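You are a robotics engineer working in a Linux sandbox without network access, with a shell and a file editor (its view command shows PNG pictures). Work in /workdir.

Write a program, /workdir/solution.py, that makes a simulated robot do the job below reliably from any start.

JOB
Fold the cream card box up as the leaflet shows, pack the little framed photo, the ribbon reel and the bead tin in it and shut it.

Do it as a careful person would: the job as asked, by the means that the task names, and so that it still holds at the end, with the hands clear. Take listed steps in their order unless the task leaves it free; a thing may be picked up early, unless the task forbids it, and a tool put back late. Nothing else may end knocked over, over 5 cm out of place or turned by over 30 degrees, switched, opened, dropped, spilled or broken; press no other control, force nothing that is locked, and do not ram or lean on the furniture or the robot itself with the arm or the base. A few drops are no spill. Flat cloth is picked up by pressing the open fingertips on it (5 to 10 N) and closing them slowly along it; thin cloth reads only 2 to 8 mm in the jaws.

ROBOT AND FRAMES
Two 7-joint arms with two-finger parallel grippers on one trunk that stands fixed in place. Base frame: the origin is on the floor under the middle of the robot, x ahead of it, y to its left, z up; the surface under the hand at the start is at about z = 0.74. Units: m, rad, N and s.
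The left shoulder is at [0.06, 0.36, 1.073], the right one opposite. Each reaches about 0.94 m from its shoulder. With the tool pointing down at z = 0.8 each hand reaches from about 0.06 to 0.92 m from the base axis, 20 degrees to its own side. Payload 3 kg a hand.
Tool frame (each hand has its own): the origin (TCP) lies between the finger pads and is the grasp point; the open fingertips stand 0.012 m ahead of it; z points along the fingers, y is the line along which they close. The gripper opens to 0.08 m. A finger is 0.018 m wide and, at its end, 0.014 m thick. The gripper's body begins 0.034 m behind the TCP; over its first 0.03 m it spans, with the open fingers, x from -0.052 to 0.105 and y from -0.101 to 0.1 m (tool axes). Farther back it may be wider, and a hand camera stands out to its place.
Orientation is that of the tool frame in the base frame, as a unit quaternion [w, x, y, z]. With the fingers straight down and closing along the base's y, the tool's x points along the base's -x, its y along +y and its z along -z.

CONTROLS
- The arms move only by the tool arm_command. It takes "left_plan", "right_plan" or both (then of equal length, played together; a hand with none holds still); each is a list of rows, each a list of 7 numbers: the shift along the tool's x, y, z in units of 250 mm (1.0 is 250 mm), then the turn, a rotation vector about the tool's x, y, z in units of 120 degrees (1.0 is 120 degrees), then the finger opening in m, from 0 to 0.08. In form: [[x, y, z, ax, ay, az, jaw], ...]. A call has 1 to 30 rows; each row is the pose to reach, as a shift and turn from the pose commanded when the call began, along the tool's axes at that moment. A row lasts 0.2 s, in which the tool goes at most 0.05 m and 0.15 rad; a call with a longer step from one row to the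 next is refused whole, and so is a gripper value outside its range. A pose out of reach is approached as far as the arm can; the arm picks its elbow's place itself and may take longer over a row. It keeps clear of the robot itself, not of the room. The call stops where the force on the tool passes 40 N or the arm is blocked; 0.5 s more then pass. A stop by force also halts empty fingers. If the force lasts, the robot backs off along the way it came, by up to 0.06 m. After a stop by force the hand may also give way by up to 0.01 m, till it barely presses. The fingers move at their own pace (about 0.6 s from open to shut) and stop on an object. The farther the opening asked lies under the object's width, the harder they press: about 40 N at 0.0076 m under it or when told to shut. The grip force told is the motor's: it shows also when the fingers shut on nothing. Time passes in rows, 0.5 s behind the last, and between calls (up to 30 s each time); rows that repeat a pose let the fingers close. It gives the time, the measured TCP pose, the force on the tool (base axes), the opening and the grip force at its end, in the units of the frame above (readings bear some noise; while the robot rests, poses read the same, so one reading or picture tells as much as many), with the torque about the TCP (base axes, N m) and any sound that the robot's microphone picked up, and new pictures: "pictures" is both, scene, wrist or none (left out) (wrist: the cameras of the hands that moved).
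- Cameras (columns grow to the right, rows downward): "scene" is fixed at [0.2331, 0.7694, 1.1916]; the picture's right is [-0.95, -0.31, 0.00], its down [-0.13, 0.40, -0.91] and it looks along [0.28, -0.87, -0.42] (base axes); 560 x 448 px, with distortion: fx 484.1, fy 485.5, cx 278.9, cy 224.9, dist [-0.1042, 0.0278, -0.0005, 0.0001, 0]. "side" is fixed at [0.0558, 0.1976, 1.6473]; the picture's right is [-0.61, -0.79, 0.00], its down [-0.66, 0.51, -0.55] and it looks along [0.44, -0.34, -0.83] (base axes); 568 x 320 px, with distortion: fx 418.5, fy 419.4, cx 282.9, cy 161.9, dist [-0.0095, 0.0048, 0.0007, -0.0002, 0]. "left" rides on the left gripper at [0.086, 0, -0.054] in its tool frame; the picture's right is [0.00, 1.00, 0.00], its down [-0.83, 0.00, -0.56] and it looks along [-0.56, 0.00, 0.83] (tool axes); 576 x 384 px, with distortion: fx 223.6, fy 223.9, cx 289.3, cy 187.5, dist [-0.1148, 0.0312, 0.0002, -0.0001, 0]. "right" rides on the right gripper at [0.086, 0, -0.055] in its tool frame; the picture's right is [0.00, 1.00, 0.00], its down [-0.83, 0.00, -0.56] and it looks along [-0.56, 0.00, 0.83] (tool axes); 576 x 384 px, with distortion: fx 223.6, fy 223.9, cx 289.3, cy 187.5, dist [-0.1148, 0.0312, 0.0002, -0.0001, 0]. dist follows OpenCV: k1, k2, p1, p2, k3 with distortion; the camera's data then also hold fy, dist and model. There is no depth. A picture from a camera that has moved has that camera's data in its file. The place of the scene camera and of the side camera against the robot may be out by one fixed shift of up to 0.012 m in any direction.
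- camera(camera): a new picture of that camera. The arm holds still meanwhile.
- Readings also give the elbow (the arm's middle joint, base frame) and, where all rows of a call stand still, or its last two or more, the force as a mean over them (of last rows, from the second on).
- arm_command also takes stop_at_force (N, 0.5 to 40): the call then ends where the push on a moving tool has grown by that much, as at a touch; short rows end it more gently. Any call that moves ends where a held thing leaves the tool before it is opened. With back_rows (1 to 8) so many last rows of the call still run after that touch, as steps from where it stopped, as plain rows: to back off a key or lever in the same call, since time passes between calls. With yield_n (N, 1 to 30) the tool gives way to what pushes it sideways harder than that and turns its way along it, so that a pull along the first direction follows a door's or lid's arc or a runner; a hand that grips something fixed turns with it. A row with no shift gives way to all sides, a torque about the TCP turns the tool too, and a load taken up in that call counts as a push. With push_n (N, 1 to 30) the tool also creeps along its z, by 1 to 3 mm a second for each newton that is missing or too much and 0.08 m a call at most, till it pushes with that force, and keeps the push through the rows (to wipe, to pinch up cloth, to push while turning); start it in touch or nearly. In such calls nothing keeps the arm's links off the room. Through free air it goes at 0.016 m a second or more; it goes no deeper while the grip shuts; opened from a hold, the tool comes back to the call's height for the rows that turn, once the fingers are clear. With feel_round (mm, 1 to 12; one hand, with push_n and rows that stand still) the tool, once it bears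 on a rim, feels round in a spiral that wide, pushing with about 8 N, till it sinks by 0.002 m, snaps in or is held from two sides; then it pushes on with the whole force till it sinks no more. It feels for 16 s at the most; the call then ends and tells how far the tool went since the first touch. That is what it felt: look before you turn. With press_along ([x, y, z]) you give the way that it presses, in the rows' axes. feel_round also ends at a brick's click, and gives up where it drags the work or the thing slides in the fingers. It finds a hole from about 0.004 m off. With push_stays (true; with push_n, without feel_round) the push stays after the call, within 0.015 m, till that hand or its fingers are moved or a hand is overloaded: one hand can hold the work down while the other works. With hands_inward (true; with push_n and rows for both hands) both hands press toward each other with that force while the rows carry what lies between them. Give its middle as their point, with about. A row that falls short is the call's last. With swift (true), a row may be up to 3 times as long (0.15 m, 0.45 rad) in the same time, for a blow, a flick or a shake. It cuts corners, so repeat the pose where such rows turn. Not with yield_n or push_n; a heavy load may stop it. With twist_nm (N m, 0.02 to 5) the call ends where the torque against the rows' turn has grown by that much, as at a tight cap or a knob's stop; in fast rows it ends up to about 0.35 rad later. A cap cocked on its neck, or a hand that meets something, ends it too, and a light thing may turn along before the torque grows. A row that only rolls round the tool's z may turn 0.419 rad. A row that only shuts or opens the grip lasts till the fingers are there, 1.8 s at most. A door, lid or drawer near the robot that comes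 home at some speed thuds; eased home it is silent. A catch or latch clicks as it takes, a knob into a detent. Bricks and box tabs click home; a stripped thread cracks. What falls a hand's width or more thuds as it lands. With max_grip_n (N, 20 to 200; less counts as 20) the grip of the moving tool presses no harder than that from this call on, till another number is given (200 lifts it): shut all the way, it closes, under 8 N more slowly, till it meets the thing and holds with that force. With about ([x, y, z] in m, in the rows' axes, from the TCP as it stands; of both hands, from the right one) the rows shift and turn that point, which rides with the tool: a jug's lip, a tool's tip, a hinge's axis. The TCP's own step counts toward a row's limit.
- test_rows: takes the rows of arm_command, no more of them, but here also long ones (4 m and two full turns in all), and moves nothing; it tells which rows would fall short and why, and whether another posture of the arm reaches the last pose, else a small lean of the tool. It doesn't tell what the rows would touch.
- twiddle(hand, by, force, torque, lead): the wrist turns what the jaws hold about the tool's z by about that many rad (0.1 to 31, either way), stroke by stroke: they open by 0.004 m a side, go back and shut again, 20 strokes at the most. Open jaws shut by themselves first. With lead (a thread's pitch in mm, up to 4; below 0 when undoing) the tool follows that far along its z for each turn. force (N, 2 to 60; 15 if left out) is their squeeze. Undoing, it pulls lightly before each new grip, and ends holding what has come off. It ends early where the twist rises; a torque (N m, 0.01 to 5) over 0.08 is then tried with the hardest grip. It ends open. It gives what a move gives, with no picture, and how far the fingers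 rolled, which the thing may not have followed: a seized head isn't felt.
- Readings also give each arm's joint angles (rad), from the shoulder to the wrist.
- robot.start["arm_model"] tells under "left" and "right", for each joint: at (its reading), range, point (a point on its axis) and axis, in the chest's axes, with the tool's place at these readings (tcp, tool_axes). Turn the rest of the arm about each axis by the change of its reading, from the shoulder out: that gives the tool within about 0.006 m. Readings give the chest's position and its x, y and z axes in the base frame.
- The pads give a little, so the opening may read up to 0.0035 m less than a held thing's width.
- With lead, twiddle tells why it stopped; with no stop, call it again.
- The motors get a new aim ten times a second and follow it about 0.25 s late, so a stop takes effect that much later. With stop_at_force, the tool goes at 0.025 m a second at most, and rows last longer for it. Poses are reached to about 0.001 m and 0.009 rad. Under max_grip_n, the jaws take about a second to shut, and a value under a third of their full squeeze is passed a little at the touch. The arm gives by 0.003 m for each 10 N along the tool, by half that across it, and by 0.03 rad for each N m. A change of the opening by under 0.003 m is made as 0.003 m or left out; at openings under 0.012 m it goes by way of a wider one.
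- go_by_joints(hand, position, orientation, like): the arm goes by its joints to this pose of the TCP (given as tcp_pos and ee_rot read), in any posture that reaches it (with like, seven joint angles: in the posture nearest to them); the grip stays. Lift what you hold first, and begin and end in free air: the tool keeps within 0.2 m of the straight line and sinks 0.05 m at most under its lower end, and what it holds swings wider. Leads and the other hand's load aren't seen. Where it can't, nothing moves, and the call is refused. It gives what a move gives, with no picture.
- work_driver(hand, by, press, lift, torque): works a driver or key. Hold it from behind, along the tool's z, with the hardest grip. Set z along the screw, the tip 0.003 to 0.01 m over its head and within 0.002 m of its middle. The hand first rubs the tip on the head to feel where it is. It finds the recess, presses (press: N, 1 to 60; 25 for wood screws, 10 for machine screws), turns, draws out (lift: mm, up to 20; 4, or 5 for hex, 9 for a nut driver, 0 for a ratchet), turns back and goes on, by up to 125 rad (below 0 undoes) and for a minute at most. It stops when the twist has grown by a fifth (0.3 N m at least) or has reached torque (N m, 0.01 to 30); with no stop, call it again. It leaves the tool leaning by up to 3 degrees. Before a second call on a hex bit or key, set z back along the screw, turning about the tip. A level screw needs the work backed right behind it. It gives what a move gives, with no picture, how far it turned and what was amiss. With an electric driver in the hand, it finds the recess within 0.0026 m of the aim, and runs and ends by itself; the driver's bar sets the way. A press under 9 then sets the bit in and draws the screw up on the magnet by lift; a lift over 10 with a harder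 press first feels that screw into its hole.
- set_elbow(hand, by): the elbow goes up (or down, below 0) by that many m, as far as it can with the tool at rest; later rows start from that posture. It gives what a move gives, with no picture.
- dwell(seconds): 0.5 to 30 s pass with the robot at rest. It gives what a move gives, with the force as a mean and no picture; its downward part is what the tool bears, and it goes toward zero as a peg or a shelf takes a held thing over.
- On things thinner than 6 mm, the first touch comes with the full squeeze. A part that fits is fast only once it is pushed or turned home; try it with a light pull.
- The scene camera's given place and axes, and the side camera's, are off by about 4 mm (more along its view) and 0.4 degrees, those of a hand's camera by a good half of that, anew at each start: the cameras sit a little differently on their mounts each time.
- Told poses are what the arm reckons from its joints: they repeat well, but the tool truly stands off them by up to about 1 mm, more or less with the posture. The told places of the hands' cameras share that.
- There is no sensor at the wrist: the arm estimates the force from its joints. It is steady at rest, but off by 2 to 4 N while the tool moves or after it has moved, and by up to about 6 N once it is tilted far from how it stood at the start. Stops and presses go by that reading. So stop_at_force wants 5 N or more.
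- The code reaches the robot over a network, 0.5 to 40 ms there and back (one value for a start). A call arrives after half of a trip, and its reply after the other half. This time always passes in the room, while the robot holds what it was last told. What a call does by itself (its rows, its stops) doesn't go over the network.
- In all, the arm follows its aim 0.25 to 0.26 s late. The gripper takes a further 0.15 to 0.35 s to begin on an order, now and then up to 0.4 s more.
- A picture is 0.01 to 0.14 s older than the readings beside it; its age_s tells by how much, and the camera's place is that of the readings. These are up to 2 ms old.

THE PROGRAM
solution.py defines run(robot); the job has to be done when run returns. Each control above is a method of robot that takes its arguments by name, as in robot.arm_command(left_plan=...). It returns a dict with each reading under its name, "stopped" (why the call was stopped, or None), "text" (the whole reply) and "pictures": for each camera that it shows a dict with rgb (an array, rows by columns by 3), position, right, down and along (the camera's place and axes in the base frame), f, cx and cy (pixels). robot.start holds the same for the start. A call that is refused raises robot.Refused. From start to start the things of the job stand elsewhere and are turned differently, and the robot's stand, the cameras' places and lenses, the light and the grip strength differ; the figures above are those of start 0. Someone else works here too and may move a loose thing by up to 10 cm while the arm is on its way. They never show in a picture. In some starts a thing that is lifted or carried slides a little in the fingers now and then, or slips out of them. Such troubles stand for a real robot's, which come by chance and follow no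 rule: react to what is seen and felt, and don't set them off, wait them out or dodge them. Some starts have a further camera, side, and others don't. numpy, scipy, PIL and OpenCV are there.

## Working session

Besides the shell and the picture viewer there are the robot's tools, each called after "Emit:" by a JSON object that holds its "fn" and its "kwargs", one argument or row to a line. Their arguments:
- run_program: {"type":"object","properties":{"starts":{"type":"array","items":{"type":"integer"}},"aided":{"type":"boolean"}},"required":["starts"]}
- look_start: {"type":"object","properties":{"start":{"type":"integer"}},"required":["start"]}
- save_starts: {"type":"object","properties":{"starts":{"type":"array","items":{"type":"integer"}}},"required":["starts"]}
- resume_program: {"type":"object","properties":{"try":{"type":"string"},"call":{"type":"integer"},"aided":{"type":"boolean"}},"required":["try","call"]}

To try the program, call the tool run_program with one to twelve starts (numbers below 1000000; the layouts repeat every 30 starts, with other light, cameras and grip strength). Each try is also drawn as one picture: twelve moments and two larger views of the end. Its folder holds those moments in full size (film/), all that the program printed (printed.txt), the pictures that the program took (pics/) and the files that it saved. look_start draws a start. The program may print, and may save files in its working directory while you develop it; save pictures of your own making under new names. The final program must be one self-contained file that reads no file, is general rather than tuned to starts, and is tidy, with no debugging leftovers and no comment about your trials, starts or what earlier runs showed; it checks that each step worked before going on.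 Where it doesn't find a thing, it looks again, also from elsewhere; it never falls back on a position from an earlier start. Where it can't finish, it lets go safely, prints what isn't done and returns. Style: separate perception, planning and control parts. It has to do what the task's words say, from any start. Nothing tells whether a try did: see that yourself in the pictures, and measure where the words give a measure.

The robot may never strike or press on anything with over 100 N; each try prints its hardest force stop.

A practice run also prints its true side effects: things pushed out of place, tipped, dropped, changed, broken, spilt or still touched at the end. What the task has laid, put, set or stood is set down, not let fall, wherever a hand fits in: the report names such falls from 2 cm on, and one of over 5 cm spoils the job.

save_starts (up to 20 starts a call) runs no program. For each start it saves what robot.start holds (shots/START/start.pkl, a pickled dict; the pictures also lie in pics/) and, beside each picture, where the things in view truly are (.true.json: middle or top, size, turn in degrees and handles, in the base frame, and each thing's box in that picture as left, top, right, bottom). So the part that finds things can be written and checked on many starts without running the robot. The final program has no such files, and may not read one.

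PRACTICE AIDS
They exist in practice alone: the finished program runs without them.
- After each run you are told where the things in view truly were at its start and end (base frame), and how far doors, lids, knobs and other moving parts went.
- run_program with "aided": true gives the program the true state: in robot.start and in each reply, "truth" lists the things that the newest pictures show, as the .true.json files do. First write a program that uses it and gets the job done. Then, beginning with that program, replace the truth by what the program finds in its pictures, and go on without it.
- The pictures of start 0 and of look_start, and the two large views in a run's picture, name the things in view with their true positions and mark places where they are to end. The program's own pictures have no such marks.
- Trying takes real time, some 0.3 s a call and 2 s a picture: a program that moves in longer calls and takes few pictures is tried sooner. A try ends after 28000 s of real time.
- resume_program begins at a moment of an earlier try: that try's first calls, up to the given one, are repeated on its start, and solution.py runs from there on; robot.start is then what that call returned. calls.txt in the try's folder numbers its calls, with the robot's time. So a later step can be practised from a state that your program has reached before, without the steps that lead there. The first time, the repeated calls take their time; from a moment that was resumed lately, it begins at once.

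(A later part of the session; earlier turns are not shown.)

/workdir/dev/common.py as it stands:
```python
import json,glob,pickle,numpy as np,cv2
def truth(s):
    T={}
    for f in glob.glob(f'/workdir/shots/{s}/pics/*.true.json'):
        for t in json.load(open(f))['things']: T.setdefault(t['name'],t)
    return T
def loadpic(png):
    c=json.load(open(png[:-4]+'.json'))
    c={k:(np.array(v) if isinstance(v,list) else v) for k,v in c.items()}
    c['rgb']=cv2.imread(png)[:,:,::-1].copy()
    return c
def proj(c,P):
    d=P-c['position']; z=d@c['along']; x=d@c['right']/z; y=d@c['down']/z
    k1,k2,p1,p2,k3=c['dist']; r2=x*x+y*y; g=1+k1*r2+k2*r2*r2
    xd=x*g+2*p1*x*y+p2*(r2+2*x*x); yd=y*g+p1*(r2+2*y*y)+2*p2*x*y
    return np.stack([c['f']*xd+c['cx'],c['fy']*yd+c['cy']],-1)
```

```bash
cd /workdir; cat dev/p/a_model.py dev/p/c_plan.py
```

```text
"""Fold the cream card box as its leaflet shows, pack the photo, the reel and the tin, and shut it.

Lengths are in mm, angles in degrees and forces in N. The box frame lies on the table under the
middle of the box's floor, with y toward the lid. A hinge reads 0 when flat and 90 when folded.
"""
import itertools
import re
from collections import namedtuple
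from functools import partial

import cv2
import numpy as np
from scipy.ndimage import gaussian_filter1d, map_coordinates
from scipy.optimize import least_squares
from scipy.spatial.transform import Rotation

HANDS = ('left', 'right')
TABLE_Z = 740.0
X, Y, Z = np.eye(3)


class Trouble(Exception):
    """A step did not go as it should."""


def vec(*values):
    return np.array(values, float)


def heading(angle):
    return vec(np.cos(np.radians(angle)), np.sin(np.radians(angle)))


def rot(axis, angle):
    return Rotation.from_rotvec(np.radians(angle) * axis / np.linalg.norm(axis)).as_matrix()


def wrap(angle, period=360):
    return (angle + period / 2) % period - period / 2


def on_table(points, pose, z=0.0):
    """Base-frame places of (x, y[, z]) points given in a frame that lies on the table at pose."""
    points = np.asarray(points, float)
    if points.shape[-1] == 2:
        points = np.concatenate([points, np.zeros_like(points[..., :1])], -1)
    return points @ rot(Z, pose[2]).T + vec(pose[0], pose[1], TABLE_Z + z)


def rectangle(x0, x1, y0, y1):
    return np.array([(x0, y0), (x1, y0), (x1, y1), (x0, y1)], float)


# ======================================================================================
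# The box and the things to pack
# ======================================================================================

CARD = 3.0
SIDE_X, SIDE_LENGTH = 86.5, 45.5
EAR_Y = 73.2
END_Y, WALL_HEIGHT, ROLL_WIDTH = 76.5, 45.2, 6.7
LID_LENGTH = 142.9
FLAP_Y, FLAP_LENGTH = 264.6, 37.4
WING_X, WING_LENGTH = 82.0, 36.5

Panel = namedtuple('Panel', 'parent hinge outward outline')


def blank_panels():
    """The panels of the flat blank, each after the panel it hangs on; names with 1 or -1 tell the side."""
    def tapered(y0, half0, y1, half1):
        return np.array([(half0, y0), (half1, y1), (-half1, y1), (-half0, y0)])

    panels = {
        'floor': Panel(None, 0 * X, Y, tapered(-END_Y, SIDE_X, END_Y, SIDE_X)),
        'front wall': Panel('floor', -END_Y * Y, -Y, tapered(-END_Y, 88, -121.7, 88)),
        'wall top': Panel('front wall', -121.7 * Y, -Y, tapered(-121.7, 85, -128.4, 85)),
        'inner wall': Panel('wall top', -128.4 * Y, -Y, tapered(-128.4, 83.5, -171.5, 80.5)),
        'back wall': Panel('floor', END_Y * Y, Y, tapered(END_Y, 86, 121.7, 86)),
        'lid': Panel('back wall', 121.7 * Y, Y, tapered(121.7, WING_X, FLAP_Y, WING_X)),
        'flap': Panel('lid', FLAP_Y * Y, Y, tapered(FLAP_Y, 77, FLAP_Y + FLAP_LENGTH, 64))}
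    for s in (1, -1):
        m = vec(s, 1)
        panels['side', s] = Panel('floor', s * SIDE_X * X, s * X, m * rectangle(SIDE_X, 132, -74, 74))
        panels['front ear', s] = Panel(('side', s), -EAR_Y * Y, -Y, m * [
            (89, -EAR_Y), (130, -EAR_Y), (130, -110), (120, -130.5), (89, -130.5)])
        panels['back ear', s] = Panel(('side', s), EAR_Y * Y, Y, m * [
            (89, EAR_Y), (130, EAR_Y), (130, 106), (120, 125.5), (89, 125.5)])
        panels['tab', s] = Panel('inner wall', -171.5 * Y, -Y, m * rectangle(30, 63, -174.5, -171.5))
        panels['wing', s] = Panel('lid', s * WING_X * X, s * X, m * [
            (WING_X, 128), (100, 138), (110, 150), (118.5, 169), (118.5, 243), (WING_X, 258)])
    return panels


PANELS = blank_panels()


def rim_points(outline, spacing=7.0):
    """Points along an outline, each as (underside, top side, top side a little farther along)."""
    points = []
    for a, b in zip(outline, np.roll(outline, -1, 0)):
        length = np.linalg.norm(b - a)
        count = int(length // spacing)
        for t in (np.arange(count) + 0.5) / max(count, 1):
            p = a + (b - a) * t
            points.append([(*p, 0), (*p, CARD), (*(p + (b - a) / length), CARD)])
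    return np.array(points)


RIMS = {name: rim_points(panel.outline) for name, panel in PANELS.items()}
SLABS = {name: np.array([(*p, z) for p in panel.outline for z in (0, CARD)]) for name, panel in PANELS.items()}


class Box:
    """Where the box lies (x, y, yaw) and how far its hinges are folded.

    While it is tipped, the back wall lies on the table and the tray stands up from it."""

    def __init__(self, pose, angles=None, tipped=False):
        self.pose = vec(*pose)
        self.angles = dict(angles or dict.fromkeys(PANELS, 0.0))
        self.tipped = tipped

    def but(self, pose=None, angles=()):
        return Box(self.pose if pose is None else pose, {**self.angles, **dict(angles)}, self.tipped)

    def toppled(self):
        return Box(self.pose, self.angles, not self.tipped)

    @property
    def axes(self):
        return rot(Z, self.pose[2])

    def at(self, x, y, z):
        return on_table((x, y, z), self.pose)

    def seat(self, thing):
        return vec(*self.at(*thing.seat, 0)[:2], self.pose[2])

    def local(self, point):
        return (point - self.at(0, 0, 0)) @ self.axes

    def placed(self, points):
        """Base-frame places of points given panel by panel in the flat blank."""
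        def hinged(frame, panel, angle):
            turn = rot(np.cross(panel.outward, Z), angle)
            pivot = panel.hinge + Z * CARD / 2
            return frame[0] @ turn, frame[1] + frame[0] @ (pivot - turn @ pivot)

        frames = {None: (self.axes, self.at(0, 0, 0))}
        if self.tipped:
            frames[None] = hinged(frames[None], PANELS['back wall'], -self.angles['back wall'])
        for name, panel in PANELS.items():
            frames[name] = hinged(frames[panel.parent], panel, self.angles[name])
        return [points[name] @ frames[name][0].T + frames[name][1] for name in PANELS]


# width: across the jaws; seat: place in the box; colour: test on log(R/G) and log(B/G) against the table
Thing = namedtuple('Thing', 'name width length height seat colour')
PHOTO = Thing('little framed photo', 54, 74, 17, (-30, -15), lambda red, blue: (red < -0.11) & (blue > 0.02))
REEL = Thing('ribbon reel', 50, 50, 18, (24, 35), lambda red, blue: (red > 0.3) & (blue > 0.08))
TIN = Thing('bead tin', 42, 62, 18, (37, -25), lambda red, blue: (red > 0.0) & (blue < -0.38))
THINGS = (PHOTO, REEL, TIN)
REEL_LABEL = 41.0


def footprint(thing, margin=0.0):
    """Outline of a thing in its own frame, whose x runs across the jaws."""
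    if thing is REEL:
        return np.array([heading(a) for a in range(0, 360, 15)]) * (thing.width / 2 + margin)
    return rectangle(-1, 1, -1, 1) * (vec(thing.width, thing.length) / 2 + margin)


# ======================================================================================
# Planning
# ======================================================================================

Pose = namedtuple('Pose', 'position axes jaw')
TIP, FINGER, HALF_FINGER = 12.0, 13.0, 8.7       # tips ahead of the tool point; a finger's thickness; half its width
OPEN, PALM = 80.0, 34.0
SHOULDER = {'left': vec(60, 360, 1073), 'right': vec(60, -360, 1073)}
WRIST_RANGE = (325, 745)          # level distances from the shoulder at which the wrist moves freely


def tool(camera_side, lean=0.0):
    """Tool axes with the fingers down and the camera to this side; lean tips the wrist toward the camera."""
    return rot(np.cross(Z, camera_side), lean) @ np.array([camera_side, np.cross(camera_side, Z), -Z]).T


def touching(place, axes, jaw, point=(0, 0, TIP)):
    """The pose that puts a point of the tool at a place."""
    return Pose(place - axes @ vec(*point), axes, jaw)


def shifted(pose, shift, jaw=None):
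    return Pose(pose.position + shift, pose.axes, pose.jaw if jaw is None else jaw)


def within_reach(hand, pose):
    """The pose, moved as far as needed to keep the wrist at an easy distance from the shoulder."""
    out = (pose.position - 227 * pose.axes[:, 2] - SHOULDER[hand]) * (1, 1, 0)
    span = np.linalg.norm(out)
    return shifted(pose, out * (np.clip(span, WRIST_RANGE[0] + 15, WRIST_RANGE[1]) / span - 1))


def pushing(hand, pose, force):
    """The aim beyond a pose in contact at which the arm's give makes it push with this force."""
    out = (pose.position - SHOULDER[hand]) * (1, 1, 0)
    out /= np.linalg.norm(out)
    return shifted(pose, 0.47 * force + 0.06 * force[2] * Z + 0.154 * (out * force[2] + Z * (out @ force)))


class Stance:
    """The box as the robot stands to it: which hand has which end, and which side is the near one."""

    def __init__(self, box):
        self.box, self.ex, self.ey = box, box.axes[:, 0], box.axes[:, 1]
        self.near = 1 if self.ex[0] < 0 else -1
        self.front, self.back = HANDS[::self.near]
        self.homeward = self.near * self.ex

    def outward(self, hand):
        return -self.ey if hand == self.front else self.ey

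    def height(self):
        return max(slab[:, 2].max() for slab in self.box.placed(SLABS)) - TABLE_Z

    def above(self, hand, y, z):
        return within_reach(hand, Pose(self.box.at(0, y, z), tool(self.outward(hand)), OPEN))

    def watching(self, hand):
        """Above the hand's own end of the box, with the camera on the whole of it."""
        if self.box.tipped:
            return self.above(hand, -70 if hand == self.front else 210, 265)
        return self.above(hand, -170 if hand == self.front else 200, max(200, self.height() + 65))

    def aside(self, hand):
        return self.above(hand, -320 if hand == self.front else 380, 225)

    def across(self, tilt):
        """Tool axes with the jaws along the box; tilt tips the wrist toward the lid end."""
        axes = rot(self.ex, -tilt) @ tool(self.homeward)
        return axes, np.sign(tool(self.homeward)[:, 1] @ -self.ey)

    def poking(self, hand, y, z, lean, force=0.0):
        """Shut fingertips, leaning outward, with their inner edge at y, z on the box's middle line."""
        axes = tool(self.outward(hand), lean)
        return pushing(hand, touching(self.box.at(0, y, z), axes, 0, (-HALF_FINGER, 0, TIP)), -force * self.outward(hand))

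    def handle(self, jaw, above=0.0):
        """The hand and its pose for gripping the box: by the front roll once that is there, else by the near side."""
        if self.box.angles['front wall'] < 80:
            return self.front, Pose(self.box.at(self.near * SIDE_X, 20, 36 + above), tool(-self.ey), jaw)
        tilt = self.box.angles['back wall'] * self.box.tipped
        y, z = vec(END_Y, CARD / 2) + 149.8 * heading(180 - tilt) + (39.5 + above) * heading(90 - tilt)
        return self.back if self.box.tipped else self.front, Pose(self.box.at(0, y, z), self.across(tilt)[0], jaw)


class Blade:
    """The outer face of a finger in the upright plane across a crease: u runs outward from it and z up."""

    def __init__(self, hand, box, crease, outward, length, camera_side, lean=0.0):
        self.hand, self.length, self.lean = hand, length, lean
        self.origin, self.outward = box.at(*crease, 0), box.axes @ outward
        self.axes = tool(camera_side, lean)
        self.felt = vec(0, 0)             # where the crease proved to be, by touch

    def point(self, jaw):
        return vec(7.5 * np.sign(self.lean), -np.sign(self.axes[:, 1] @ self.outward) * (FINGER + jaw / 2), TIP)

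    def place(self, u, z):
        return self.origin + self.outward * (u + self.felt[0]) + Z * (z + self.felt[1])

    def at(self, u, z, jaw=0.0, force=(0, 0)):
        pose = touching(self.place(u, z), self.axes, jaw, self.point(jaw))
        return pushing(self.hand, pose, self.outward * force[0] + Z * force[1])

    def read(self, pose):
        offset = pose.position + pose.axes @ self.point(0) - self.origin
        return vec(offset @ self.outward, offset[2]) - self.felt

    def on_edge(self, angle, force, height):
        """Pressing on the panel's cut edge, toward the crease, with the tip this high at the start."""
        u, z = vec(0, height + 0.8) + (self.length - 0.5) * heading(angle) + 0.8 * heading(angle - 90)
        return self.at(u - 0.5, z, force=-force * heading(angle))

    def on_face(self, angle, force=0.0, beyond=0.0, spread=False):
        """Pushing on the panel's outer face; spread keeps the other finger behind the crease."""
        reach = self.length + beyond + np.interp(angle, (105, 140), (-13.5, -4.5))
        u, z = vec(0.07 * max(0, 105 - angle), CARD / 2) + reach * heading(angle) + CARD / 2 * heading(angle - 90)
        return self.at(u, z, max(0, 2 * (20 - u)) * spread, force * heading(angle + 90))

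    def on_roll(self, wall, roll, along, jaw=0.0, drop=0.0):
        """On the inner wall, so far along it, with the front wall and the two creases at its top folded so far."""
        u, z = roll_point(wall, roll, along) + drop * vec(0.27, -1)
        return self.at(u, max(3, z), jaw)


def roll_point(wall, roll, along):
    return (vec(0, CARD / 2) + WALL_HEIGHT * heading(wall) + ROLL_WIDTH * heading(wall + roll / 2)
            + along * heading(wall + roll) + CARD / 2 * heading(wall + roll - 90))


def roll_paths(blade):
    """Raises the front wall and rolls the inner wall over it; the outer finger ends up backing the wall."""
    raising = [blade.at(104, 12), blade.at(102, 4)] + [
        blade.on_roll(wall, roll, 46, drop=27) for wall, roll in
        ((0, 37), (4, 45), (8, 52), (14, 57), (20, 62), (28, 65), (35, 68))]
    rolling = [blade.on_roll(*way) for way in (
        (42, 68, 18), (50, 68, 19), (58, 67, 20), (65, 66, 21, 20), (72, 65, 23, 30), (80, 64, 25, 40),
        (85, 63, 28, 50), (90, 62, 31, 60), (90, 66, 35, 60), (90, 70, 39, 60), (90, 80, 42, 60), (90, 90, 44, 60))]
    tucking = []
    for stop in (105, 115, 125, 135, 145, 153, 160):
        for roll in (stop - 6, stop - 3, stop, stop):
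            u, z = roll_point(89, roll, np.interp(roll, (90, 150), (31, 38.5)))
            tucking.append(blade.at(u - FINGER, z, 60 if roll < 116 else 4.5 - u))
    return raising, rolling, tucking


def backing_pose(stance, blade, u, z, rock, width, lean=0.0):
    """Jaws this wide astride the front wall, the outer pad's tip at u, z; the wrist rocks outward and leans along it."""
    axes, front = stance.across(-rock)
    return touching(blade.place(u, z), rot(np.cross(Z, stance.homeward), lean) @ axes, width, (0, front * width / 2, TIP))


def righting_path(stance, blade, wall):
    """Sets a rolled but unlocked front wall upright again, and brings the inner finger down on the inner wall."""
    way = [(wall, 25, 35, 60)] + [(a, 0, 35, 60) for a in np.linspace(wall - 5, 90, 7)]
    way += [(90, 0, 32, 38), (90, 0, 32, 38), (90, 1, 20, 36), (90, 2, 10, 36), (90, 3, 0, 36)]
    return [backing_pose(stance, blade, *(vec(0, CARD / 2) + 36 * heading(a) + (CARD / 2 + gap) * heading(a - 90)), rock, jaw)
            for a, gap, rock, jaw in way]


def pinch_path(stance, blade):
    """Squeezes the inner wall upright with a rock of the wrist, so that its tabs come over their slots."""
    way = ((27, 9, 0), (27, 7, 0), (23, 7, 1), (19, 7, 3), (15, 7, 6), (12, 7, 9), (11, 7, 12), (10, 7, 6), (10, 7, 0))
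    return [backing_pose(stance, blade, CARD / 2, z, rock, width)._replace(jaw=width * (width > 12))
            for width, z, rock in way for _ in range(5)]


def rocked(stance, pose, angle):
    """The pose turned about the palm, so that the fingertips swing toward the box's front."""
    return touching(pose.position - PALM * pose.axes[:, 2], rot(stance.ex, -angle) @ pose.axes, pose.jaw, (0, 0, -PALM))


def ear_pose(stance, side, end, angle, gap=0.0):
    """The narrow side of the fingertips on an ear that is folded by this angle."""
    along, inward = end * Y, -side * X
    cos, sin = heading(angle)
    place = vec(side * 87.5, end * EAR_Y, np.interp(angle, (0, 40, 90, 120, 158), (8, 9, 15, 11, 7)))
    place += 38 * (along * cos + inward * sin) + (CARD / 2 + gap) * (along * sin - inward * cos)
    cos, sin = heading(np.clip(angle, 5, 140))
    axes = tool(stance.box.axes @ (along * sin - inward * cos), np.interp(angle, (90, 140), (10, 4)))
    return touching(stance.box.at(*place), axes, 0, (-HALF_FINGER, 0, TIP))


def tipping_pose(stance, angle, force=0.0, gap=0.0):
    """Fingertips on the front wall of the tray tipped by this angle, pushing toward the back crease."""
    y, z = (154.6 + gap) * heading(180 - angle) + 28.5 * heading(90 - angle)
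    pose = stance.poking(stance.front, END_Y + y, CARD / 2 + z, 0)
    return pushing(stance.front, pose, -force * (stance.ey * y + Z * z) / np.hypot(y, z))


def lid_point(wall, lid, along, gap=0.0):
    return (vec(END_Y, CARD / 2) + WALL_HEIGHT * heading(wall) + along * heading(wall + lid)
            + (CARD / 2 + gap) * heading(wall + lid - 90))


def lid_pose(stance, wall, lid, along, jaw=0.0, gap=0.0):
    """The leading finger on the outside of the lid, the wrist leaning back."""
    axes, front = stance.across(50)
    corner = jaw / 2 + np.interp(130 - wall - lid, (-3, 3), (0, FINGER))
    return touching(stance.box.at(0, *lid_point(wall, lid, along, gap)), axes, jaw, (0, front * corner, TIP))


def spanning_pose(stance, ajar, gap=0.0):
    """Open jaws over the back corner: one finger backs the wall, the other holds the lid this far ajar."""
    axes, front = stance.across(ajar + np.degrees(np.arcsin(0.155 * np.cos(np.radians(ajar)))))
    return touching(stance.box.at(0, END_Y + 2 + gap, 36), axes, OPEN, (0, -front * OPEN / 2, TIP))


def flap_pose(stance, ajar, flap, force=0.0, gap=0.0):
    """Fingertips on the flap of the lid that stands this far ajar."""
    angle = 180 - ajar + flap
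    y, z = lid_point(90, 90 - ajar, LID_LENGTH, -CARD / 2) + 22 * heading(angle) + (CARD / 2 + gap) * heading(angle - 90)
    return stance.poking(stance.front, y, z, 25, force)


FOLDING_ROOM = (rectangle(-168, 168, -138, 260), rectangle(-88, 88, -212, 342))
# For folding each kind of panel: how far out and along the box the wrist stands, and how far out the hand reaches
REACH = {'side': (150, -50, 238), 'back ear': (156, 111, 222), 'front ear': (156, -111, 222), 'wing': (140, 270, 225),
         'front wall': (38, -195, 130), 'back wall': (0, -90, 100), 'flap': (38, 320, 130)}


def shortfall(table, poses, hinges):
    """For each pose of the box, by how much the room before the leaflet and the reach fall short for these folds."""
    stance, lack = Stance(Box(poses[0])), np.zeros(len(poses))
    places, ex, ey = poses[:, :2], heading(poses[:, 2]).T, heading(poses[:, 2] + 90).T
    for hinge in hinges:
        name, side = hinge if isinstance(hinge, tuple) else (hinge, stance.near)
        wrist, y, hand = REACH[name]
        room = np.min([table.value(table.room, places + ex * side * hand + ey * (y + d)) for d in range(-60, 41, 20)], 0)
        span = np.linalg.norm(places + ex * side * wrist + ey * y - SHOULDER[stance.front if y < 0 else stance.back][:2], axis=1)
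        lack = np.max([lack, 13 - room, WRIST_RANGE[0] - span, span - WRIST_RANGE[1]], 0)
    return lack


def slide_path(start, goal):
    """Poses of the box from start to goal: first round and toward the robot, then along the table's edge."""
    middle = (0, 64)
    goal = vec(*goal[:2], start[2] + wrap(goal[2] - start[2]))
    a, b = (vec(*on_table(middle, pose)[:2], pose[2]) for pose in (start, goal))
    bend = vec(b[0], a[1], b[2]) if b[0] < a[0] else vec(a[0], b[1], a[2])
    way = [p + (q - p) * t for p, q in ((a, bend), (bend, b)) for t in np.linspace(0.125, 1, 8)]
    return [vec(*on_table(-vec(*middle), w)[:2], w[2]) for w in way]


def swept(table, box, goal):
    """The cells that the box passes over on its way to goal."""
    return table.draw([slab for pose in [box.pose] + slide_path(box.pose, goal)[1::2] for slab in box.but(pose).placed(SLABS)])


def room_needed(table, box, goal):
    """The cells that the box passes over on its way to goal and that the fingers need here and there."""
    outlines = [on_table(outline, goal) for outline in FOLDING_ROOM]
    outlines.append(on_table(rectangle(100, 168, -65, 65) * (Stance(box).near, 1), box.pose))
    return swept(table, box, goal) | table.draw(outlines)


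def in_the_way(table, room, places):
    return [thing for thing, pose in places.items() if (room & table.draw([on_table(footprint(thing, 4), pose)])).any()]


def work_place(table, box, places, folds):
    """Where the box should lie for the first of these folds, so that all of them take few slides."""
    near, columns, slide = Stance(box).near, np.arange(80, 231, 10), 2.0
    poses = np.array([box.pose] + [(table.edge + x, near * y, 90 + 90 * near) for y in range(-20, 201, 20) for x in columns])
    x, y = poses[:, 0] - table.edge, near * poses[:, 1]
    unease = (np.maximum(0, 130 - x) / 500 + abs(y - 60) / 2000 + np.maximum(0, abs(wrap(poses[:, 2], 180)) - 5) / 4
              + np.max([0 * x, 72 - x, -30 - y, y - 210], 0))
    costs = np.zeros(len(poses))
    for hinges in folds[::-1]:
        costs = shortfall(table, poses, hinges) / 2 + unease + np.minimum(costs, costs.min() + slide)

    def full_cost(k):
        room = room_needed(table, box, poses[k])
        overlap = (room & table.taken & ~table.tall).sum() + (swept(table, box, poses[k]) & table.tall).sum()
        return costs[k] + slide * (k > 0) + overlap / 4 + 0.8 * len(in_the_way(table, room, places))

    if costs[0] < costs.min() + 0.5 and full_cost(0) < costs.min() + slide:
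        return box.pose
    rows = costs[1:].reshape(-1, len(columns))
    best = min([0, *(1 + np.arange(len(rows)) * len(columns) + rows.argmin(1))], key=full_cost)
    return poses[best] if best else box.pose


def nearer_hand(place):
    return 'left' if place[1] > 0 else 'right'


def grasp_choices(table, thing, pose, others):
    """(room to spare, ease for the wrist, bearing of the camera against the thing) for each way to grip it."""
    low = table.distance(table.taken | table.draw([on_table(footprint(t), p) for t, p in others.items()]))
    fingers = [(s * (thing.width / 2 + d), y) for s in (1, -1) for d in (5, 16, 28) for y in (-9, 9)]
    hand = [(x, y) for x in (-100, -50, 0, 50, 100) for y in (-31, 31)] + [(0, -52), (-20, 105), (20, 105)]
    easiest = 115 if nearer_hand(pose) == 'left' else -115
    choices = []
    for turn in range(0, 360, 30 if thing is REEL else 180):
        frame = pose + (0, 0, turn)
        room = min(table.value(low, on_table(fingers, frame)).min(), table.value(table.room, on_table(hand, frame)).min())
        ease = 1 - abs(wrap(frame[2] + 90 - easiest)) / 125
        if ease > 0:
            choices.append((room, ease, turn + 90))
    return choices


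def grasp_turn(table, thing, pose, others):
    return max(grasp_choices(table, thing, pose, others), key=lambda c: min(c[0], 10) + c[1])[2]


def spare_place(table, room, thing, pose, others):
    """The nearest place for a thing that is out of the way and where it can be gripped."""
    blocked = room | ~table.top | table.draw([on_table(footprint(t), p) for t, p in others.items()], 25)
    free = table.distance(blocked)
    spots = table.points[::2, ::2][free[::2, ::2] > thing.width / 2 + 12]
    spots = spots[(spots[:, 0] > table.edge + 60) & (np.linalg.norm(spots - SHOULDER[nearer_hand(pose)][:2], axis=1) < 790)]
    for spot in spots[np.argsort(np.linalg.norm(spots - pose[:2], axis=1))][:400]:
        place = vec(*spot, pose[2])
        if table.value(free, on_table(footprint(thing), place)).min() > 12 and \
                max(grasp_choices(table, thing, place, others))[0] > 10:
            return place
    raise Trouble(f'there is no free place for the {thing.name}')
```

```bash
cd /workdir; cat dev/p/d_ctrl.py; cat dev/hook.py dev/res.sh dev/off.py; ls runs | tail -30; ls runs/089_start42
```

```text
# ======================================================================================
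# Control
# ======================================================================================

ELBOW_SWING = {'left': 30, 'right': 38}
EASY_JOINTS = vec(-0.9, 0.7, 1.3, 2.3, -1.0, 0.9, -0.7)


class Arm:
    """Kinematics of one arm (joints in rad), and balls that fill its links."""

    def __init__(self, model, chest, chest_axes):
        axes, chest = np.array(chest_axes).T, np.array(chest) * 1000
        self.rest, self.limits = np.array(model['at']), np.array(model['range'])
        self.points = np.array(model['point']) @ axes.T * 1000 + chest
        self.hinges = np.array(model['axis']) @ axes.T
        self.hinges /= np.linalg.norm(self.hinges, axis=1, keepdims=True)
        self.tcp, self.tool = axes @ model['tcp'] * 1000 + chest, axes @ np.array(model['tool_axes']).T
        shoulder, upper, elbow, wrist = self.points[[0, 2, 3, 5]]
        forward = self.hinges[4] * np.sign(self.hinges[4] @ (wrist - elbow))
        balls = [(2, upper, 65), (3, elbow, 70), (2, (shoulder + upper) / 2, 65), (5, wrist, 52),
                 (5, (wrist + self.tcp - self.tool[:, 2] * 227) / 2, 47)]
        balls += [(4, wrist + self.hinges[5] * side - forward * back, radius) for side, back, radius in (
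            (82, 0, 50), (85, 60, 40), (80, 110, 35), (50, 160, 40), (0, 220, 60), (0, 280, 60))]
        balls += [(5, self.tcp - self.tool[:, 2] * back, 46) for back in (245, 207, 170)]
        hand = [(0, 0, -130, 45), (60, 0, -130, 28), (88, 0, -55, 22), (-35, 0, -66, 19)]
        hand += [(0, y, z, 32) for y in (-72, -36, 0, 36, 72) for z in (-62, -90)]
        balls += [(6, self.tcp + self.tool @ ball[:3], ball[3]) for ball in hand]
        self.links, self.middles, self.radii = (np.array(column) for column in zip(*balls))

    def frames(self, joints):
        turns, shifts = [np.eye(3)], [np.zeros(3)]
        for turn, point in zip(Rotation.from_rotvec(self.hinges * (joints - self.rest)[:, None]).as_matrix(), self.points):
            shifts.append(shifts[-1] + turns[-1] @ (point - turn @ point))
            turns.append(turns[-1] @ turn)
        return np.array(turns[1:]), np.array(shifts[1:])

    def balls(self, joints):
        turns, shifts = self.frames(joints)
        return np.einsum('nij,nj->ni', turns[self.links], self.middles) + shifts[self.links]

    def linearised(self, joints):
        """The tool's place and axes, its Jacobian (m, rad), and the places of the joints."""
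        turns, shifts = self.frames(joints)
        tcp, hinges = turns[6] @ self.tcp + shifts[6], np.einsum('nij,nj->ni', turns, self.hinges)
        points = np.einsum('nij,nj->ni', turns, self.points) + shifts
        return tcp, turns[6] @ self.tool, np.r_[np.cross(hinges, tcp - points).T / 1000, hinges.T], points

    def follow(self, joints, pose):
        """The joints after a short step to a pose by the least motion."""
        for _ in range(3):
            tcp, axes, jacobian, _ = self.linearised(joints)
            miss = np.r_[(pose.position - tcp) / 1000, Rotation.from_matrix(pose.axes @ axes.T).as_rotvec()]
            joints = joints + jacobian.T @ np.linalg.solve(jacobian @ jacobian.T + 1e-5 * np.eye(6), miss)
        return joints

    def ease(self, joints):
        """1 or more in an easy posture, 0 at a joint's end or where the arm loses a way to move."""
        spare = min((joints - self.limits[:, 0]).min(), (self.limits[:, 1] - joints).min())
        return min(spare / 0.25, np.linalg.svd(self.linearised(joints)[2], compute_uv=False)[-1] / 0.1)

    def swing(self, joints):
        """How far the elbow is swung outward from straight up, about the line from shoulder to wrist."""
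        shoulder, elbow, wrist = self.linearised(joints)[3][[0, 3, 5]]
        line = (wrist - shoulder) / np.linalg.norm(wrist - shoulder)
        up = Z - line * line[2]
        out = np.cross(up, line) * np.sign(shoulder[1])
        return np.degrees(np.arctan2((elbow - shoulder) @ out, (elbow - shoulder) @ up))

    def swung(self, joints, pose, swing):
        for _ in range(60):
            miss = swing - self.swing(joints)
            if abs(miss) < 0.5:
                break
            idle = np.linalg.svd(self.linearised(joints)[2])[2][-1]
            rate = (self.swing(joints + idle * 1e-3) - self.swing(joints)) / 1e-3
            joints = self.follow(joints + idle * np.clip(miss / rate, -0.15, 0.15), pose)
        return joints


def turn_between(a, b):
    return Rotation.from_matrix(a.T @ b).as_rotvec()


def attitude(hand, axes):
    """Tool axes as a lean and a bearing of the camera; the bearing never passes the wrist's dead zone."""
    pivot = np.cross(-Z, axes[:, 2])
    lean = pivot / (np.linalg.norm(pivot) + 1e-12) * np.arctan2(np.linalg.norm(pivot), -axes[2, 2])
    x, y, _ = Rotation.from_rotvec(-lean).apply(axes[:, 0])
    side = 1 if hand == 'left' else -1
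    return np.r_[np.degrees(lean), side * (wrap(side * np.degrees(np.arctan2(y, x)) - 99) + 99)]


def in_steps(hand, start, way, step, turn):
    rows = []
    for goal in way:
        a, b = attitude(hand, start.axes), attitude(hand, goal.axes)
        angle = 0.6 * np.linalg.norm((b - a)[:3]) + 0.75 * np.linalg.norm(b - a)
        count = int(max(np.linalg.norm(goal.position - start.position) / step, angle / turn) - 1e-6) + 1
        for t in np.arange(1, count + 1) / count:
            *lean, bearing = a + (b - a) * t
            axes = Rotation.from_rotvec(np.radians(lean)).as_matrix() @ tool(vec(*heading(bearing), 0))
            rows.append(Pose(start.position + (goal.position - start.position) * t, axes, goal.jaw))
        start = goal
    return rows


class Hands:
    """Moves the two hands through poses, keeps the arms apart, and takes their cameras' pictures."""

    def __init__(self, robot):
        self.robot, self.state, self.clicks = robot, dict(robot.start), 0
        self.arms = {hand: Arm(self.state['arm_model'][hand], self.state['chest position'], self.state['chest axes'])
                     for hand in HANDS}
        self.aim = {hand: self.measured(hand) for hand in HANDS}
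        self.cameras = {hand: Camera() for hand in HANDS}
        self.wall = -600.0                # how far to the right the room is known to be free

    def call(self, control, **arguments):
        try:
            reply = getattr(self.robot, control)(**arguments)
        except self.robot.Refused as refusal:
            raise Trouble(f'{control} was refused: {refusal}')
        self.state.update(reply)
        self.clicks += sum(line.count('click') for line in reply['text'].splitlines() if line.startswith('heard'))
        return reply

    def measured(self, hand):
        w, x, y, z = self.state[hand + '_ee_rot']
        return Pose(np.array(self.state[hand + '_tcp_pos']) * 1000, Rotation.from_quat((x, y, z, w)).as_matrix(),
                    float(np.clip(self.state[hand + '_width'] * 1000, 0, OPEN)))

    def force(self, hand):
        return np.array(self.state[hand + '_contact_force'])

    def joints(self):
        return {hand: np.array(self.state[hand + '_joint angles']) for hand in HANDS}

    def gap(self, joints):
        left, right = (self.arms[hand].balls(joints[hand]) for hand in HANDS)
        radii = self.arms['left'].radii[:, None] + self.arms['right'].radii
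        return (np.linalg.norm(left[:, None] - right, axis=2) - radii).min()

    def clearance(self, joints):
        """The least gap between the arms, or between the right arm and the wall less a margin."""
        arm = self.arms['right']
        return min(self.gap(joints), (arm.balls(joints['right'])[:, 1] - arm.radii).min() - self.wall - 12)

    def foresee(self, rows, joints):
        """The joints of both arms after each row."""
        course = []
        for poses in zip(*rows.values()):
            joints = {**joints, **{hand: self.arms[hand].follow(joints[hand], pose) for hand, pose in zip(rows, poses)}}
            course.append(joints)
        return course

    def flight(self, hand, joints):
        """The joints of both arms while one goes straight to these."""
        now = self.joints()
        return [{**now, hand: now[hand] + (joints - now[hand]) * t} for t in np.linspace(0.1, 1, 10)]

    def check_apart(self, course):
        if min(map(self.clearance, course)) < min(-4.0, self.clearance(self.joints()) - 2):
            raise Trouble('the arms would touch each other or the wall')

    def plan(self, hand, rows):
        start = self.aim[hand]
        return [[*map(float, (row.position - start.position) @ start.axes / 250),
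                 *map(float, np.degrees(turn_between(start.axes, row.axes)) / 120),
                 float(np.clip(row.jaw, 0, OPEN)) / 1000] for row in rows]

    def move_both(self, ways, step=45.0, turn=6.3, trim=False, touch=None, sliding=False):
        """Plays a way of poses for one hand or each.

        With trim the way ends in free air, and what the hand is then off is allowed for in later moves.
        With touch it is given up at a push of so many newtons. With sliding, card may slip from the jaws."""
        rows = {hand: in_steps(hand, self.aim[hand], way, step, turn) for hand, way in ways.items()}
        count = max(map(len, rows.values()))
        rows = {hand: way + way[-1:] * (count - len(way)) for hand, way in rows.items()}
        done = 0
        while done < count:
            end = done + 1
            while end < min(count, done + 30) and all(
                    np.linalg.norm(turn_between(self.aim[hand].axes, rows[hand][end].axes)) < 2 for hand in rows):
                end += 1
            part = {hand: way[done:end] for hand, way in rows.items()}
            self.check_apart(self.foresee(part, self.joints()))
            reply = self.call('arm_command', pictures='none', **({'stop_at_force': touch} if touch else {}),
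                              **{hand + '_plan': self.plan(hand, way) for hand, way in part.items()})
            slip = re.search(r'row (\d+).*held thing left', reply['stopped'] or '')
            short = False
            for hand, way in part.items():
                goal, now = way[-1], self.measured(hand)
                miss, twist = now.position - goal.position, turn_between(goal.axes, now.axes)
                if reply['stopped'] or hand + ' hand out of reach' in reply['text']:
                    goal = now._replace(jaw=goal.jaw)
                    short |= np.linalg.norm(miss) > 6 or np.linalg.norm(twist) > 0.08
                elif trim and end == count:
                    share = max(0.4, 1 - 0.7 / (np.linalg.norm(miss) + 1e-6))
                    goal = Pose(goal.position + share * miss, goal.axes @ Rotation.from_rotvec(0.3 * twist).as_matrix(), goal.jaw)
                self.aim[hand] = goal
            if sliding and slip:
                end = done + int(slip[1])
            elif reply['stopped'] or short:
                raise Trouble(reply['stopped'] or 'a pose is out of reach')
            done = end

    def move(self, hand, way, **options):
        self.move_both({hand: list(way)}, **options)

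    def feel(self, hand, goal, force):
        """Goes slowly to a goal, but stops at a touch of this force; tells whether there was one."""
        try:
            self.move(hand, [goal], step=5, touch=force)
        except Trouble:
            return True
        return False

    def grip(self, hand, jaw):
        """Opens or shuts the jaws where they are, and gives the width they come to."""
        self.move(hand, [self.aim[hand]._replace(jaw=jaw)] * 5, sliding=True)
        return self.measured(hand).jaw

    def wait(self, seconds):
        self.call('dwell', seconds=seconds)

    def posture(self, hand, pose, way):
        """The joints for a pose from which the way that follows is easy and clear of the other arm."""
        arm, usual = self.arms[hand], EASY_JOINTS
        for row in in_steps(hand, Pose(*arm.linearised(usual)[:2], 0), [pose], 120, 25):
            usual = arm.swung(arm.follow(usual, row), row, ELBOW_SWING[hand])
        rows, options = {hand: in_steps(hand, pose, [pose, *way], 45, 12)}, []
        for change in (0, 10, -10, 20, -20, 30, -30, -40, -50):
            joints = arm.swung(usual, pose, ELBOW_SWING[hand] + change)
            course = self.foresee(rows, {**self.joints(), hand: joints})
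            score = min(1, *(arm.ease(j[hand]) for j in course), *((self.clearance(j) + 2) / 12 for j in course),
                        *((self.clearance(j) + 4) / 2 for j in self.flight(hand, joints)[2:]))
            options.append((score - abs(change) / 300, joints))
            if score == 1:
                break
        return max(options, key=lambda option: option[0])[1]

    def fly(self, hand, goal, way=()):
        """Goes through free air by the joints, into a good posture for the way that follows."""
        joints = self.posture(hand, goal, way)
        if abs(joints - self.joints()[hand]).max() < 0.15:
            return
        self.check_apart(self.flight(hand, joints))
        x, y, z, w = Rotation.from_matrix(goal.axes).as_quat().tolist()
        reply = self.call('go_by_joints', hand=hand, position=(goal.position / 1000).tolist(), orientation=[w, x, y, z],
                          like=joints.tolist())
        self.aim[hand] = self.measured(hand)._replace(jaw=self.aim[hand].jaw)
        if reply['stopped']:
            raise Trouble(reply['stopped'])

    def solids(self, hand):
        """The two fingers and the gripper's body, each as the corners of a convex solid."""
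        pose = self.measured(hand)
        finger = [(pose.jaw / 2 + y, z) for y, z in ((-2, 14), (15, 14), (-2, -14), (6, -40), (34, -34))]
        solids = [[(x, s * y, z) for x in (-12, 12) for y, z in finger] for s in (1, -1)]
        solids.append(list(itertools.product((-33, 33), (-110, 110), (-33, -60))))
        return [np.array(solid) @ pose.axes.T + pose.position for solid in solids]

    def view(self, hand):
        other = HANDS[hand == 'left']
        picture = self.call('camera', camera=hand)['pictures'][hand]
        balls = zip(self.arms[other].balls(self.joints()[other]), self.arms[other].radii + 14)
        return View(picture, self.cameras[hand], self.solids(hand) + self.solids(other)[:2], balls)




# ---- DEV HOOK ----
import traceback, pickle, base64, zlib, time as _time
np.set_printoptions(precision=1, suppress=True, linewidth=200)
_SHORT = {'right side': ('side', 1), 'left side': ('side', -1), 'right front ear': ('front ear', 1), 'left front ear': ('front ear', -1),
          'right back ear': ('back ear', 1), 'left back ear': ('back ear', -1), 'front wall': 'front wall', 'wall top': 'wall top',
          'inner wall': 'inner wall', 'back wall': 'back wall', 'lid': 'lid', 'lid flap': 'flap', 'right lid wing': ('wing', 1), 'left lid wing': ('wing', -1)}
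_AB = dict(zip(_SHORT.values(), 'Rs Ls RFe LFe RBe LBe F T I B L Fl Rw Lw'.split()))
_D = dict(n=0, T={}, gap=999, last=0, k=0, cpu=_time.process_time())
import builtins
QUIET = 1
def print(*a):
    with open('log.txt', 'a') as f: builtins.print(*a, file=f)
    if not QUIET or str(a[0]).startswith(('Trying', 'Giving', 'The ', 'Traceback')): builtins.print(*[str(x)[:(1500 if 'Traceback' in str(x) else 170)] for x in a])
_call = Hands.call
def _hcall(self, control, **a):
    r = _call(self, control, **a)
    _D['n'] += 1; _D['hand'] = a.get('camera')
    if control != 'camera': _D['last'] = _D['n']; _D['T'] = {}
    tr = r.get('truth')
    if isinstance(tr, dict): tr = tr.get('things')
    if control == 'camera':
        for t in tr or []: _D['T'][t['name']] = t
    _D['gap'] = min(_D['gap'], self.gap(self.joints()))
    ex = [l for l in r['text'].split('\n') if not l.startswith(('left_', 'right_', 'chest', 'clock', 'left joints allow', 'right joints allow', 'stops so far', 'truth'))]
    if ex and control in ('arm_command', 'dwell'): print('   !', _D['n'], ' | '.join(ex)[:200])
    return r
Hands.call = _hcall
def _report(job, tag):
    T, sc = _D['T'], job.scene
    s = f"[{_D['n']} t={job.hands.state['clock']:.0f} cpu={_time.process_time()-_D['cpu']:.0f}] {tag} box={sc.box.pose}"
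    b = T.get('cream card box')
    if b and not sc.box.tipped:
        s += f" err={vec(sc.box.pose[0]-b['centre'][0]*1000, sc.box.pose[1]-b['centre'][1]*1000, wrap(sc.box.pose[2]-b['yaw']))}"
    for k, h in _SHORT.items():
        t = T.get('cream card box ' + k)
        now = (round(sc.box.angles[h]), t and round(t['now'])); was = _D.setdefault('was', {}).get(h, (0, 0))
        if abs(now[0] - was[0]) > 2.5 or (t and abs(now[1] - (was[1] or 0)) > 2.5 and now[1] > -5): _D['was'][h] = (now[0], now[1] if t else was[1]); s += f" {_AB[h]}={sc.box.angles[h]:.0f}" + (f"/{t['now']:.0f}" if t else '')
    if _D['gap'] < 15: s += f" GAP {_D['gap']:.0f}"
    for th in THINGS:
        t = T.get(th.name)
        if t:
            c = np.array(t['centre']) * 1000; was = _D.setdefault('things', {}).get(th.name)
            if was is not None and np.linalg.norm(c - was) > 3: s += f" {th.name.split()[-1]}->{c.round().astype(int)}" + (f"tilt{t['tilt']}" if t.get('tilt') else '') + (f"e{np.linalg.norm(sc.places[th][:2] - c[:2]):.0f}" if th in sc.places else '?')
            _D['things'][th.name] = c
    _D['gap'] = 999
    print(s)
def _state(job):
    sc = job.scene
    return dict(box=(sc.box.pose, sc.box.angles, sc.box.tipped), places={t.name: p for t, p in sc.places.items()}, packed=[t.name for t in sc.packed],
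                table=dict(sc.table.__dict__), cams={h: c.__dict__ for h, c in job.hands.cameras.items()}, aim={h: tuple(p) for h, p in job.hands.aim.items()},
                start={k: job.hands.state[k] for k in ('arm_model', 'chest position', 'chest axes')}, call=_D['last'], k=_D['k'],
                job={k: v for k, v in job.__dict__.items() if k not in ('hands', 'scene', 'rivals')})
_vinit = View.__init__
def _hvinit(self, picture, camera, solids=(), balls=()):
    balls = list(balls); pickle.dump((_D['n'], _D['hand'], solids, balls), open('masks.pkl', 'ab')); _vinit(self, picture, camera, solids, balls)
View.__init__ = _hvinit
_fit = fit_box
def fit_box(*a, **k):
    f = _fit(*a, **k); _D['fit'] = (f.support, round(f.share, 2)); return f
_follow = Scene.follow_box
def _hfollow(self, views, doubtful=(), rivals=()):
    b = self.box; r = _follow(self, views, doubtful, rivals)
    pickle.dump(dict(n=_D['n'], k=_D['k'], count=len(views), box=(b.pose, b.angles, b.tipped), doubtful=list(doubtful), rivals=[(x.pose, x.angles, x.tipped) for x in rivals],
                     ok=r, truth=dict(_D['T']), after=(self.box.pose, self.box.angles, self.box.tipped)), open('follows.pkl', 'ab'))
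    if not r: print('   follow failed', _D['n'], _D['fit'])
    return r
Scene.follow_box = _hfollow
_insp = Job.inspect
def _hinsp(self, *a, **k):
    r = _insp(self, *a, **k); _report(self, f"inspect {_D['fit']}"); return r
Job.inspect = _hinsp
_conf = Job.confirm
def _hconf(self, *a, **k):
    try: return _conf(self, *a, **k)
    finally: _report(self, f"  confirm {_D['fit']}") if VERBOSE else 0
Job.confirm = _hconf
_surv = Job.survey
def _hsurv(self):
    if RESUME:
        st = RESUME; sc = self.scene
        sc.box = Box(*st['box']); by = {t.name: t for t in THINGS}
        sc.places = {by[n]: p for n, p in st['places'].items()}; sc.packed = {by[n] for n in st['packed']}
        sc.table = Table.__new__(Table); sc.table.__dict__.update(st['table'])
        for h in HANDS: self.hands.cameras[h].__dict__.update(st['cams'][h]); self.hands.aim[h] = Pose(*st['aim'][h])
        self.__dict__.update(st['job']); t = sc.table; self.hands.wall = min(-600, t.points[t.top & (t.points[..., 0] < t.edge + 250), 1].min()); self.hands.clicks = 2 * (st['k'] > 8); _D['n'] = _D['last'] = st['call']
        return
    _surv(self); _report(self, f"survey {_D['fit']}")
    print('   edge', self.scene.table.edge, self.hands.wall, 'things', {t.name[-5:]: p for t, p in self.scene.places.items()}, 'cam', [c.error for c in self.hands.cameras.values()])
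Job.survey = _hsurv
_carry = Job.carry_out
def _hcarry(self, what, *a):
    _D['k'] += 1
    if RESUME and _D['k'] < RESUME['k']: return
    pickle.dump(_state(self), open(f"state{_D['k']}.pkl", 'wb'))
    if STOP and _D['k'] >= STOP: raise SystemExit
    print(f"== {_D['k']} {what.what} (call {_D['last']})")
    return _carry(self, what, *a)
Job.carry_out = _hcarry
_tinit = Trouble.__init__
def _htinit(self, *a):
    _tinit(self, *a); print('   TROUBLE at', _D['n'], [f'{f.name}:{f.lineno}' for f in traceback.extract_stack()[:-1] if not f.name.startswith('_')][-5:])
Trouble.__init__ = _htinit
RESUME = None; STOP = 0; VERBOSE = 0
def run(robot):
    if RESUME: robot.start.update({k: v for k, v in RESUME['start'].items()})
    try: Job(robot).run()
    except SystemExit: pass
    except Exception: print(traceback.format_exc())
#!/bin/bash
# res.sh RUN K [STOP] [extra files]
cd /workdir; f=runs/$1/state$2.pkl
python3 - "$f" "${3:-0}" <<'PY' > /tmp/res.py
import sys,pickle,base64,zlib
b=open(sys.argv[1],'rb').read(); print(f"RESUME = pickle.loads(zlib.decompress(base64.b64decode({base64.b64encode(zlib.compress(b))!r}))); STOP = {sys.argv[2]}")
print(sys.argv[1],'call',pickle.loads(b)['call'],file=sys.stderr)
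PY
set -- "${@:4}"
bash dev/b.sh dev/hook.py /tmp/res.py "$@"
import sys,pickle,glob,json; sys.path.insert(0,'/workdir/dev')
from common import loadpic
exec(''.join(open(f'/workdir/dev/p/{n}.py').read() for n in 'a_model b_see c_plan d_ctrl e_job'.split()))
np.set_printoptions(precision=1,suppress=True,linewidth=200)
def rundir(r): return f'/workdir/runs/{r}'
def load(r,k):
    st=pickle.load(open(f'{rundir(r)}/state{k}.pkl','rb')); sc=Scene(); by={t.name:t for t in THINGS}
    sc.box=Box(*st['box']); sc.places={by[n]:p for n,p in st['places'].items()}; sc.packed={by[n] for n in st['packed']}
    sc.table=Table.__new__(Table); sc.table.__dict__.update(st['table']); cams={h:Camera() for h in HANDS}
    for h in HANDS: cams[h].__dict__.update(st['cams'][h])
    return sc,cams,st
def view(r,n,cams):
    """n: call number; needs the hook's masks.pkl"""
    M=[]
    with open(f'{rundir(r)}/masks.pkl','rb') as f:
        try:
            while 1: M.append(pickle.load(f))
        except EOFError: pass
    i=[m[0] for m in M].index(n); _,h,solids,balls=M[i]
    files=[f for f in sorted(glob.glob(f'{rundir(r)}/pics/*.png'),key=lambda f:int(f.split('/')[-1].split('_')[0]))]
    return View(loadpic(files[len(files)-len(M)+i]),cams[h],solids,balls)
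def draw(v,box=None,card=False):
    im=(np.dstack([v.card*200]*3)*np.where(v.clear[...,None],1,(1,.5,.5)) if card else v.rgb*np.where(v.seen[...,None],1,.5)).clip(0,255).astype(np.uint8).copy()
    if box is not None:
        for slab in box.placed(SLABS): cv2.polylines(im,[np.round(v.project(slab[1::2])*16).astype(np.int32)],True,(0,255,255),1,cv2.LINE_AA,4)
    return im[20:-20,20:-20,::-1]
def marked(v,box):
    im=draw(v,box,True).copy(); m=match_outline(v,box,3); e=outline_errors(v,box,m)
    for t,x in zip(m.target,e): cv2.circle(im,(int(t[0]-20),int(t[1]-20)),2,(0,255,0) if abs(x)<1.3 else (0,0,255),-1)
    return np.hstack([draw(v),im])
def show(r,k,ns,ang={},pose=None,hinges=()):
    sc,cams,st=load(r,k); vs=[view(r,n,cams) for n in ns]
    for v in vs: v.keep_to(sc.table)
    box=sc.box.but(pose,ang); f=fit_box(vs,box,hinges); print(r,ns,f.box.pose,f.support,round(f.share,2),{h:round(f.box.angles[h]) for h in hinges},[(lambda g:(g.support,round(g.share,2),g.box.pose))(fit_box([v],box)) for v in vs])
    return np.vstack([marked(v,f.box) for v in vs])
def save(*ims): cv2.imwrite('/workdir/out/a.png',np.vstack(ims))
def follows(r):
    F=[]
    with open(f'{rundir(r)}/follows.pkl','rb') as f:
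        try:
            while 1: F.append(pickle.load(f))
        except EOFError: pass
    return F
def replay(r,n,pic=True):
    f=[f for f in follows(r) if f['n']==n][-1]; sc,cams,st=load(r,max(f['k'],1)); vs=[view(r,m,cams) for m in range(n-f['count']+1,n+1)]
    sc.box=Box(*f['box']); ok=sc.follow_box(vs,f['doubtful'],[Box(*x) for x in f['rivals']])
    print(r,n,ok,sc.box.pose,{h:round(sc.box.angles[h]) for h in f['doubtful']},[(lambda g:(g.support,round(g.share,2)))(fit_box([v],sc.box,reaches=())) for v in vs])
    return np.vstack([marked(v,sc.box) for v in vs])
def shots(r):
    M=[]
    with open(f'{rundir(r)}/masks.pkl','rb') as f:
        try:
            while 1: M.append(pickle.load(f)[0])
        except EOFError: pass
    return M
def resurvey(r):
    sc,cams,st=load(r,1); ns=[n for n in shots(r) if n<=st['call']+2][-6:]
    for c in cams.values(): c.error[:]=0
    vs=[view(r,n,cams) for n in ns]; f=fit_box(vs,sc.box,cameras=list(cams.values()),reaches=(10,6,4,3))
    return f,cams,[round(fit_box([v],f.box,reaches=()).share,2) for v in vs]
078_start41
079_start41
080_start41
081_start25
082_start25
082_start31
082_start32
082_start33
082_start34
082_start36
082_start38
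082_start39
082_start43
082_start53
083_start53
084_start53
085_start53
086_start53
087_start53
088_start33
089_start37
089_start41
089_start42
089_start43
089_start45
089_start48
089_start50
089_start51
089_start54
089_start59
calls.txt
film
film.png
follows.pkl
log.txt
masks.pkl
pics
printed.txt
solution.py
state1.pkl
state10.pkl
state11.pkl
state12.pkl
state13.pkl
state14.pkl
state15.pkl
state16.pkl
state17.pkl
state2.pkl
state3.pkl
state4.pkl
state5.pkl
state6.pkl
state7.pkl
state8.pkl
state9.pkl
```

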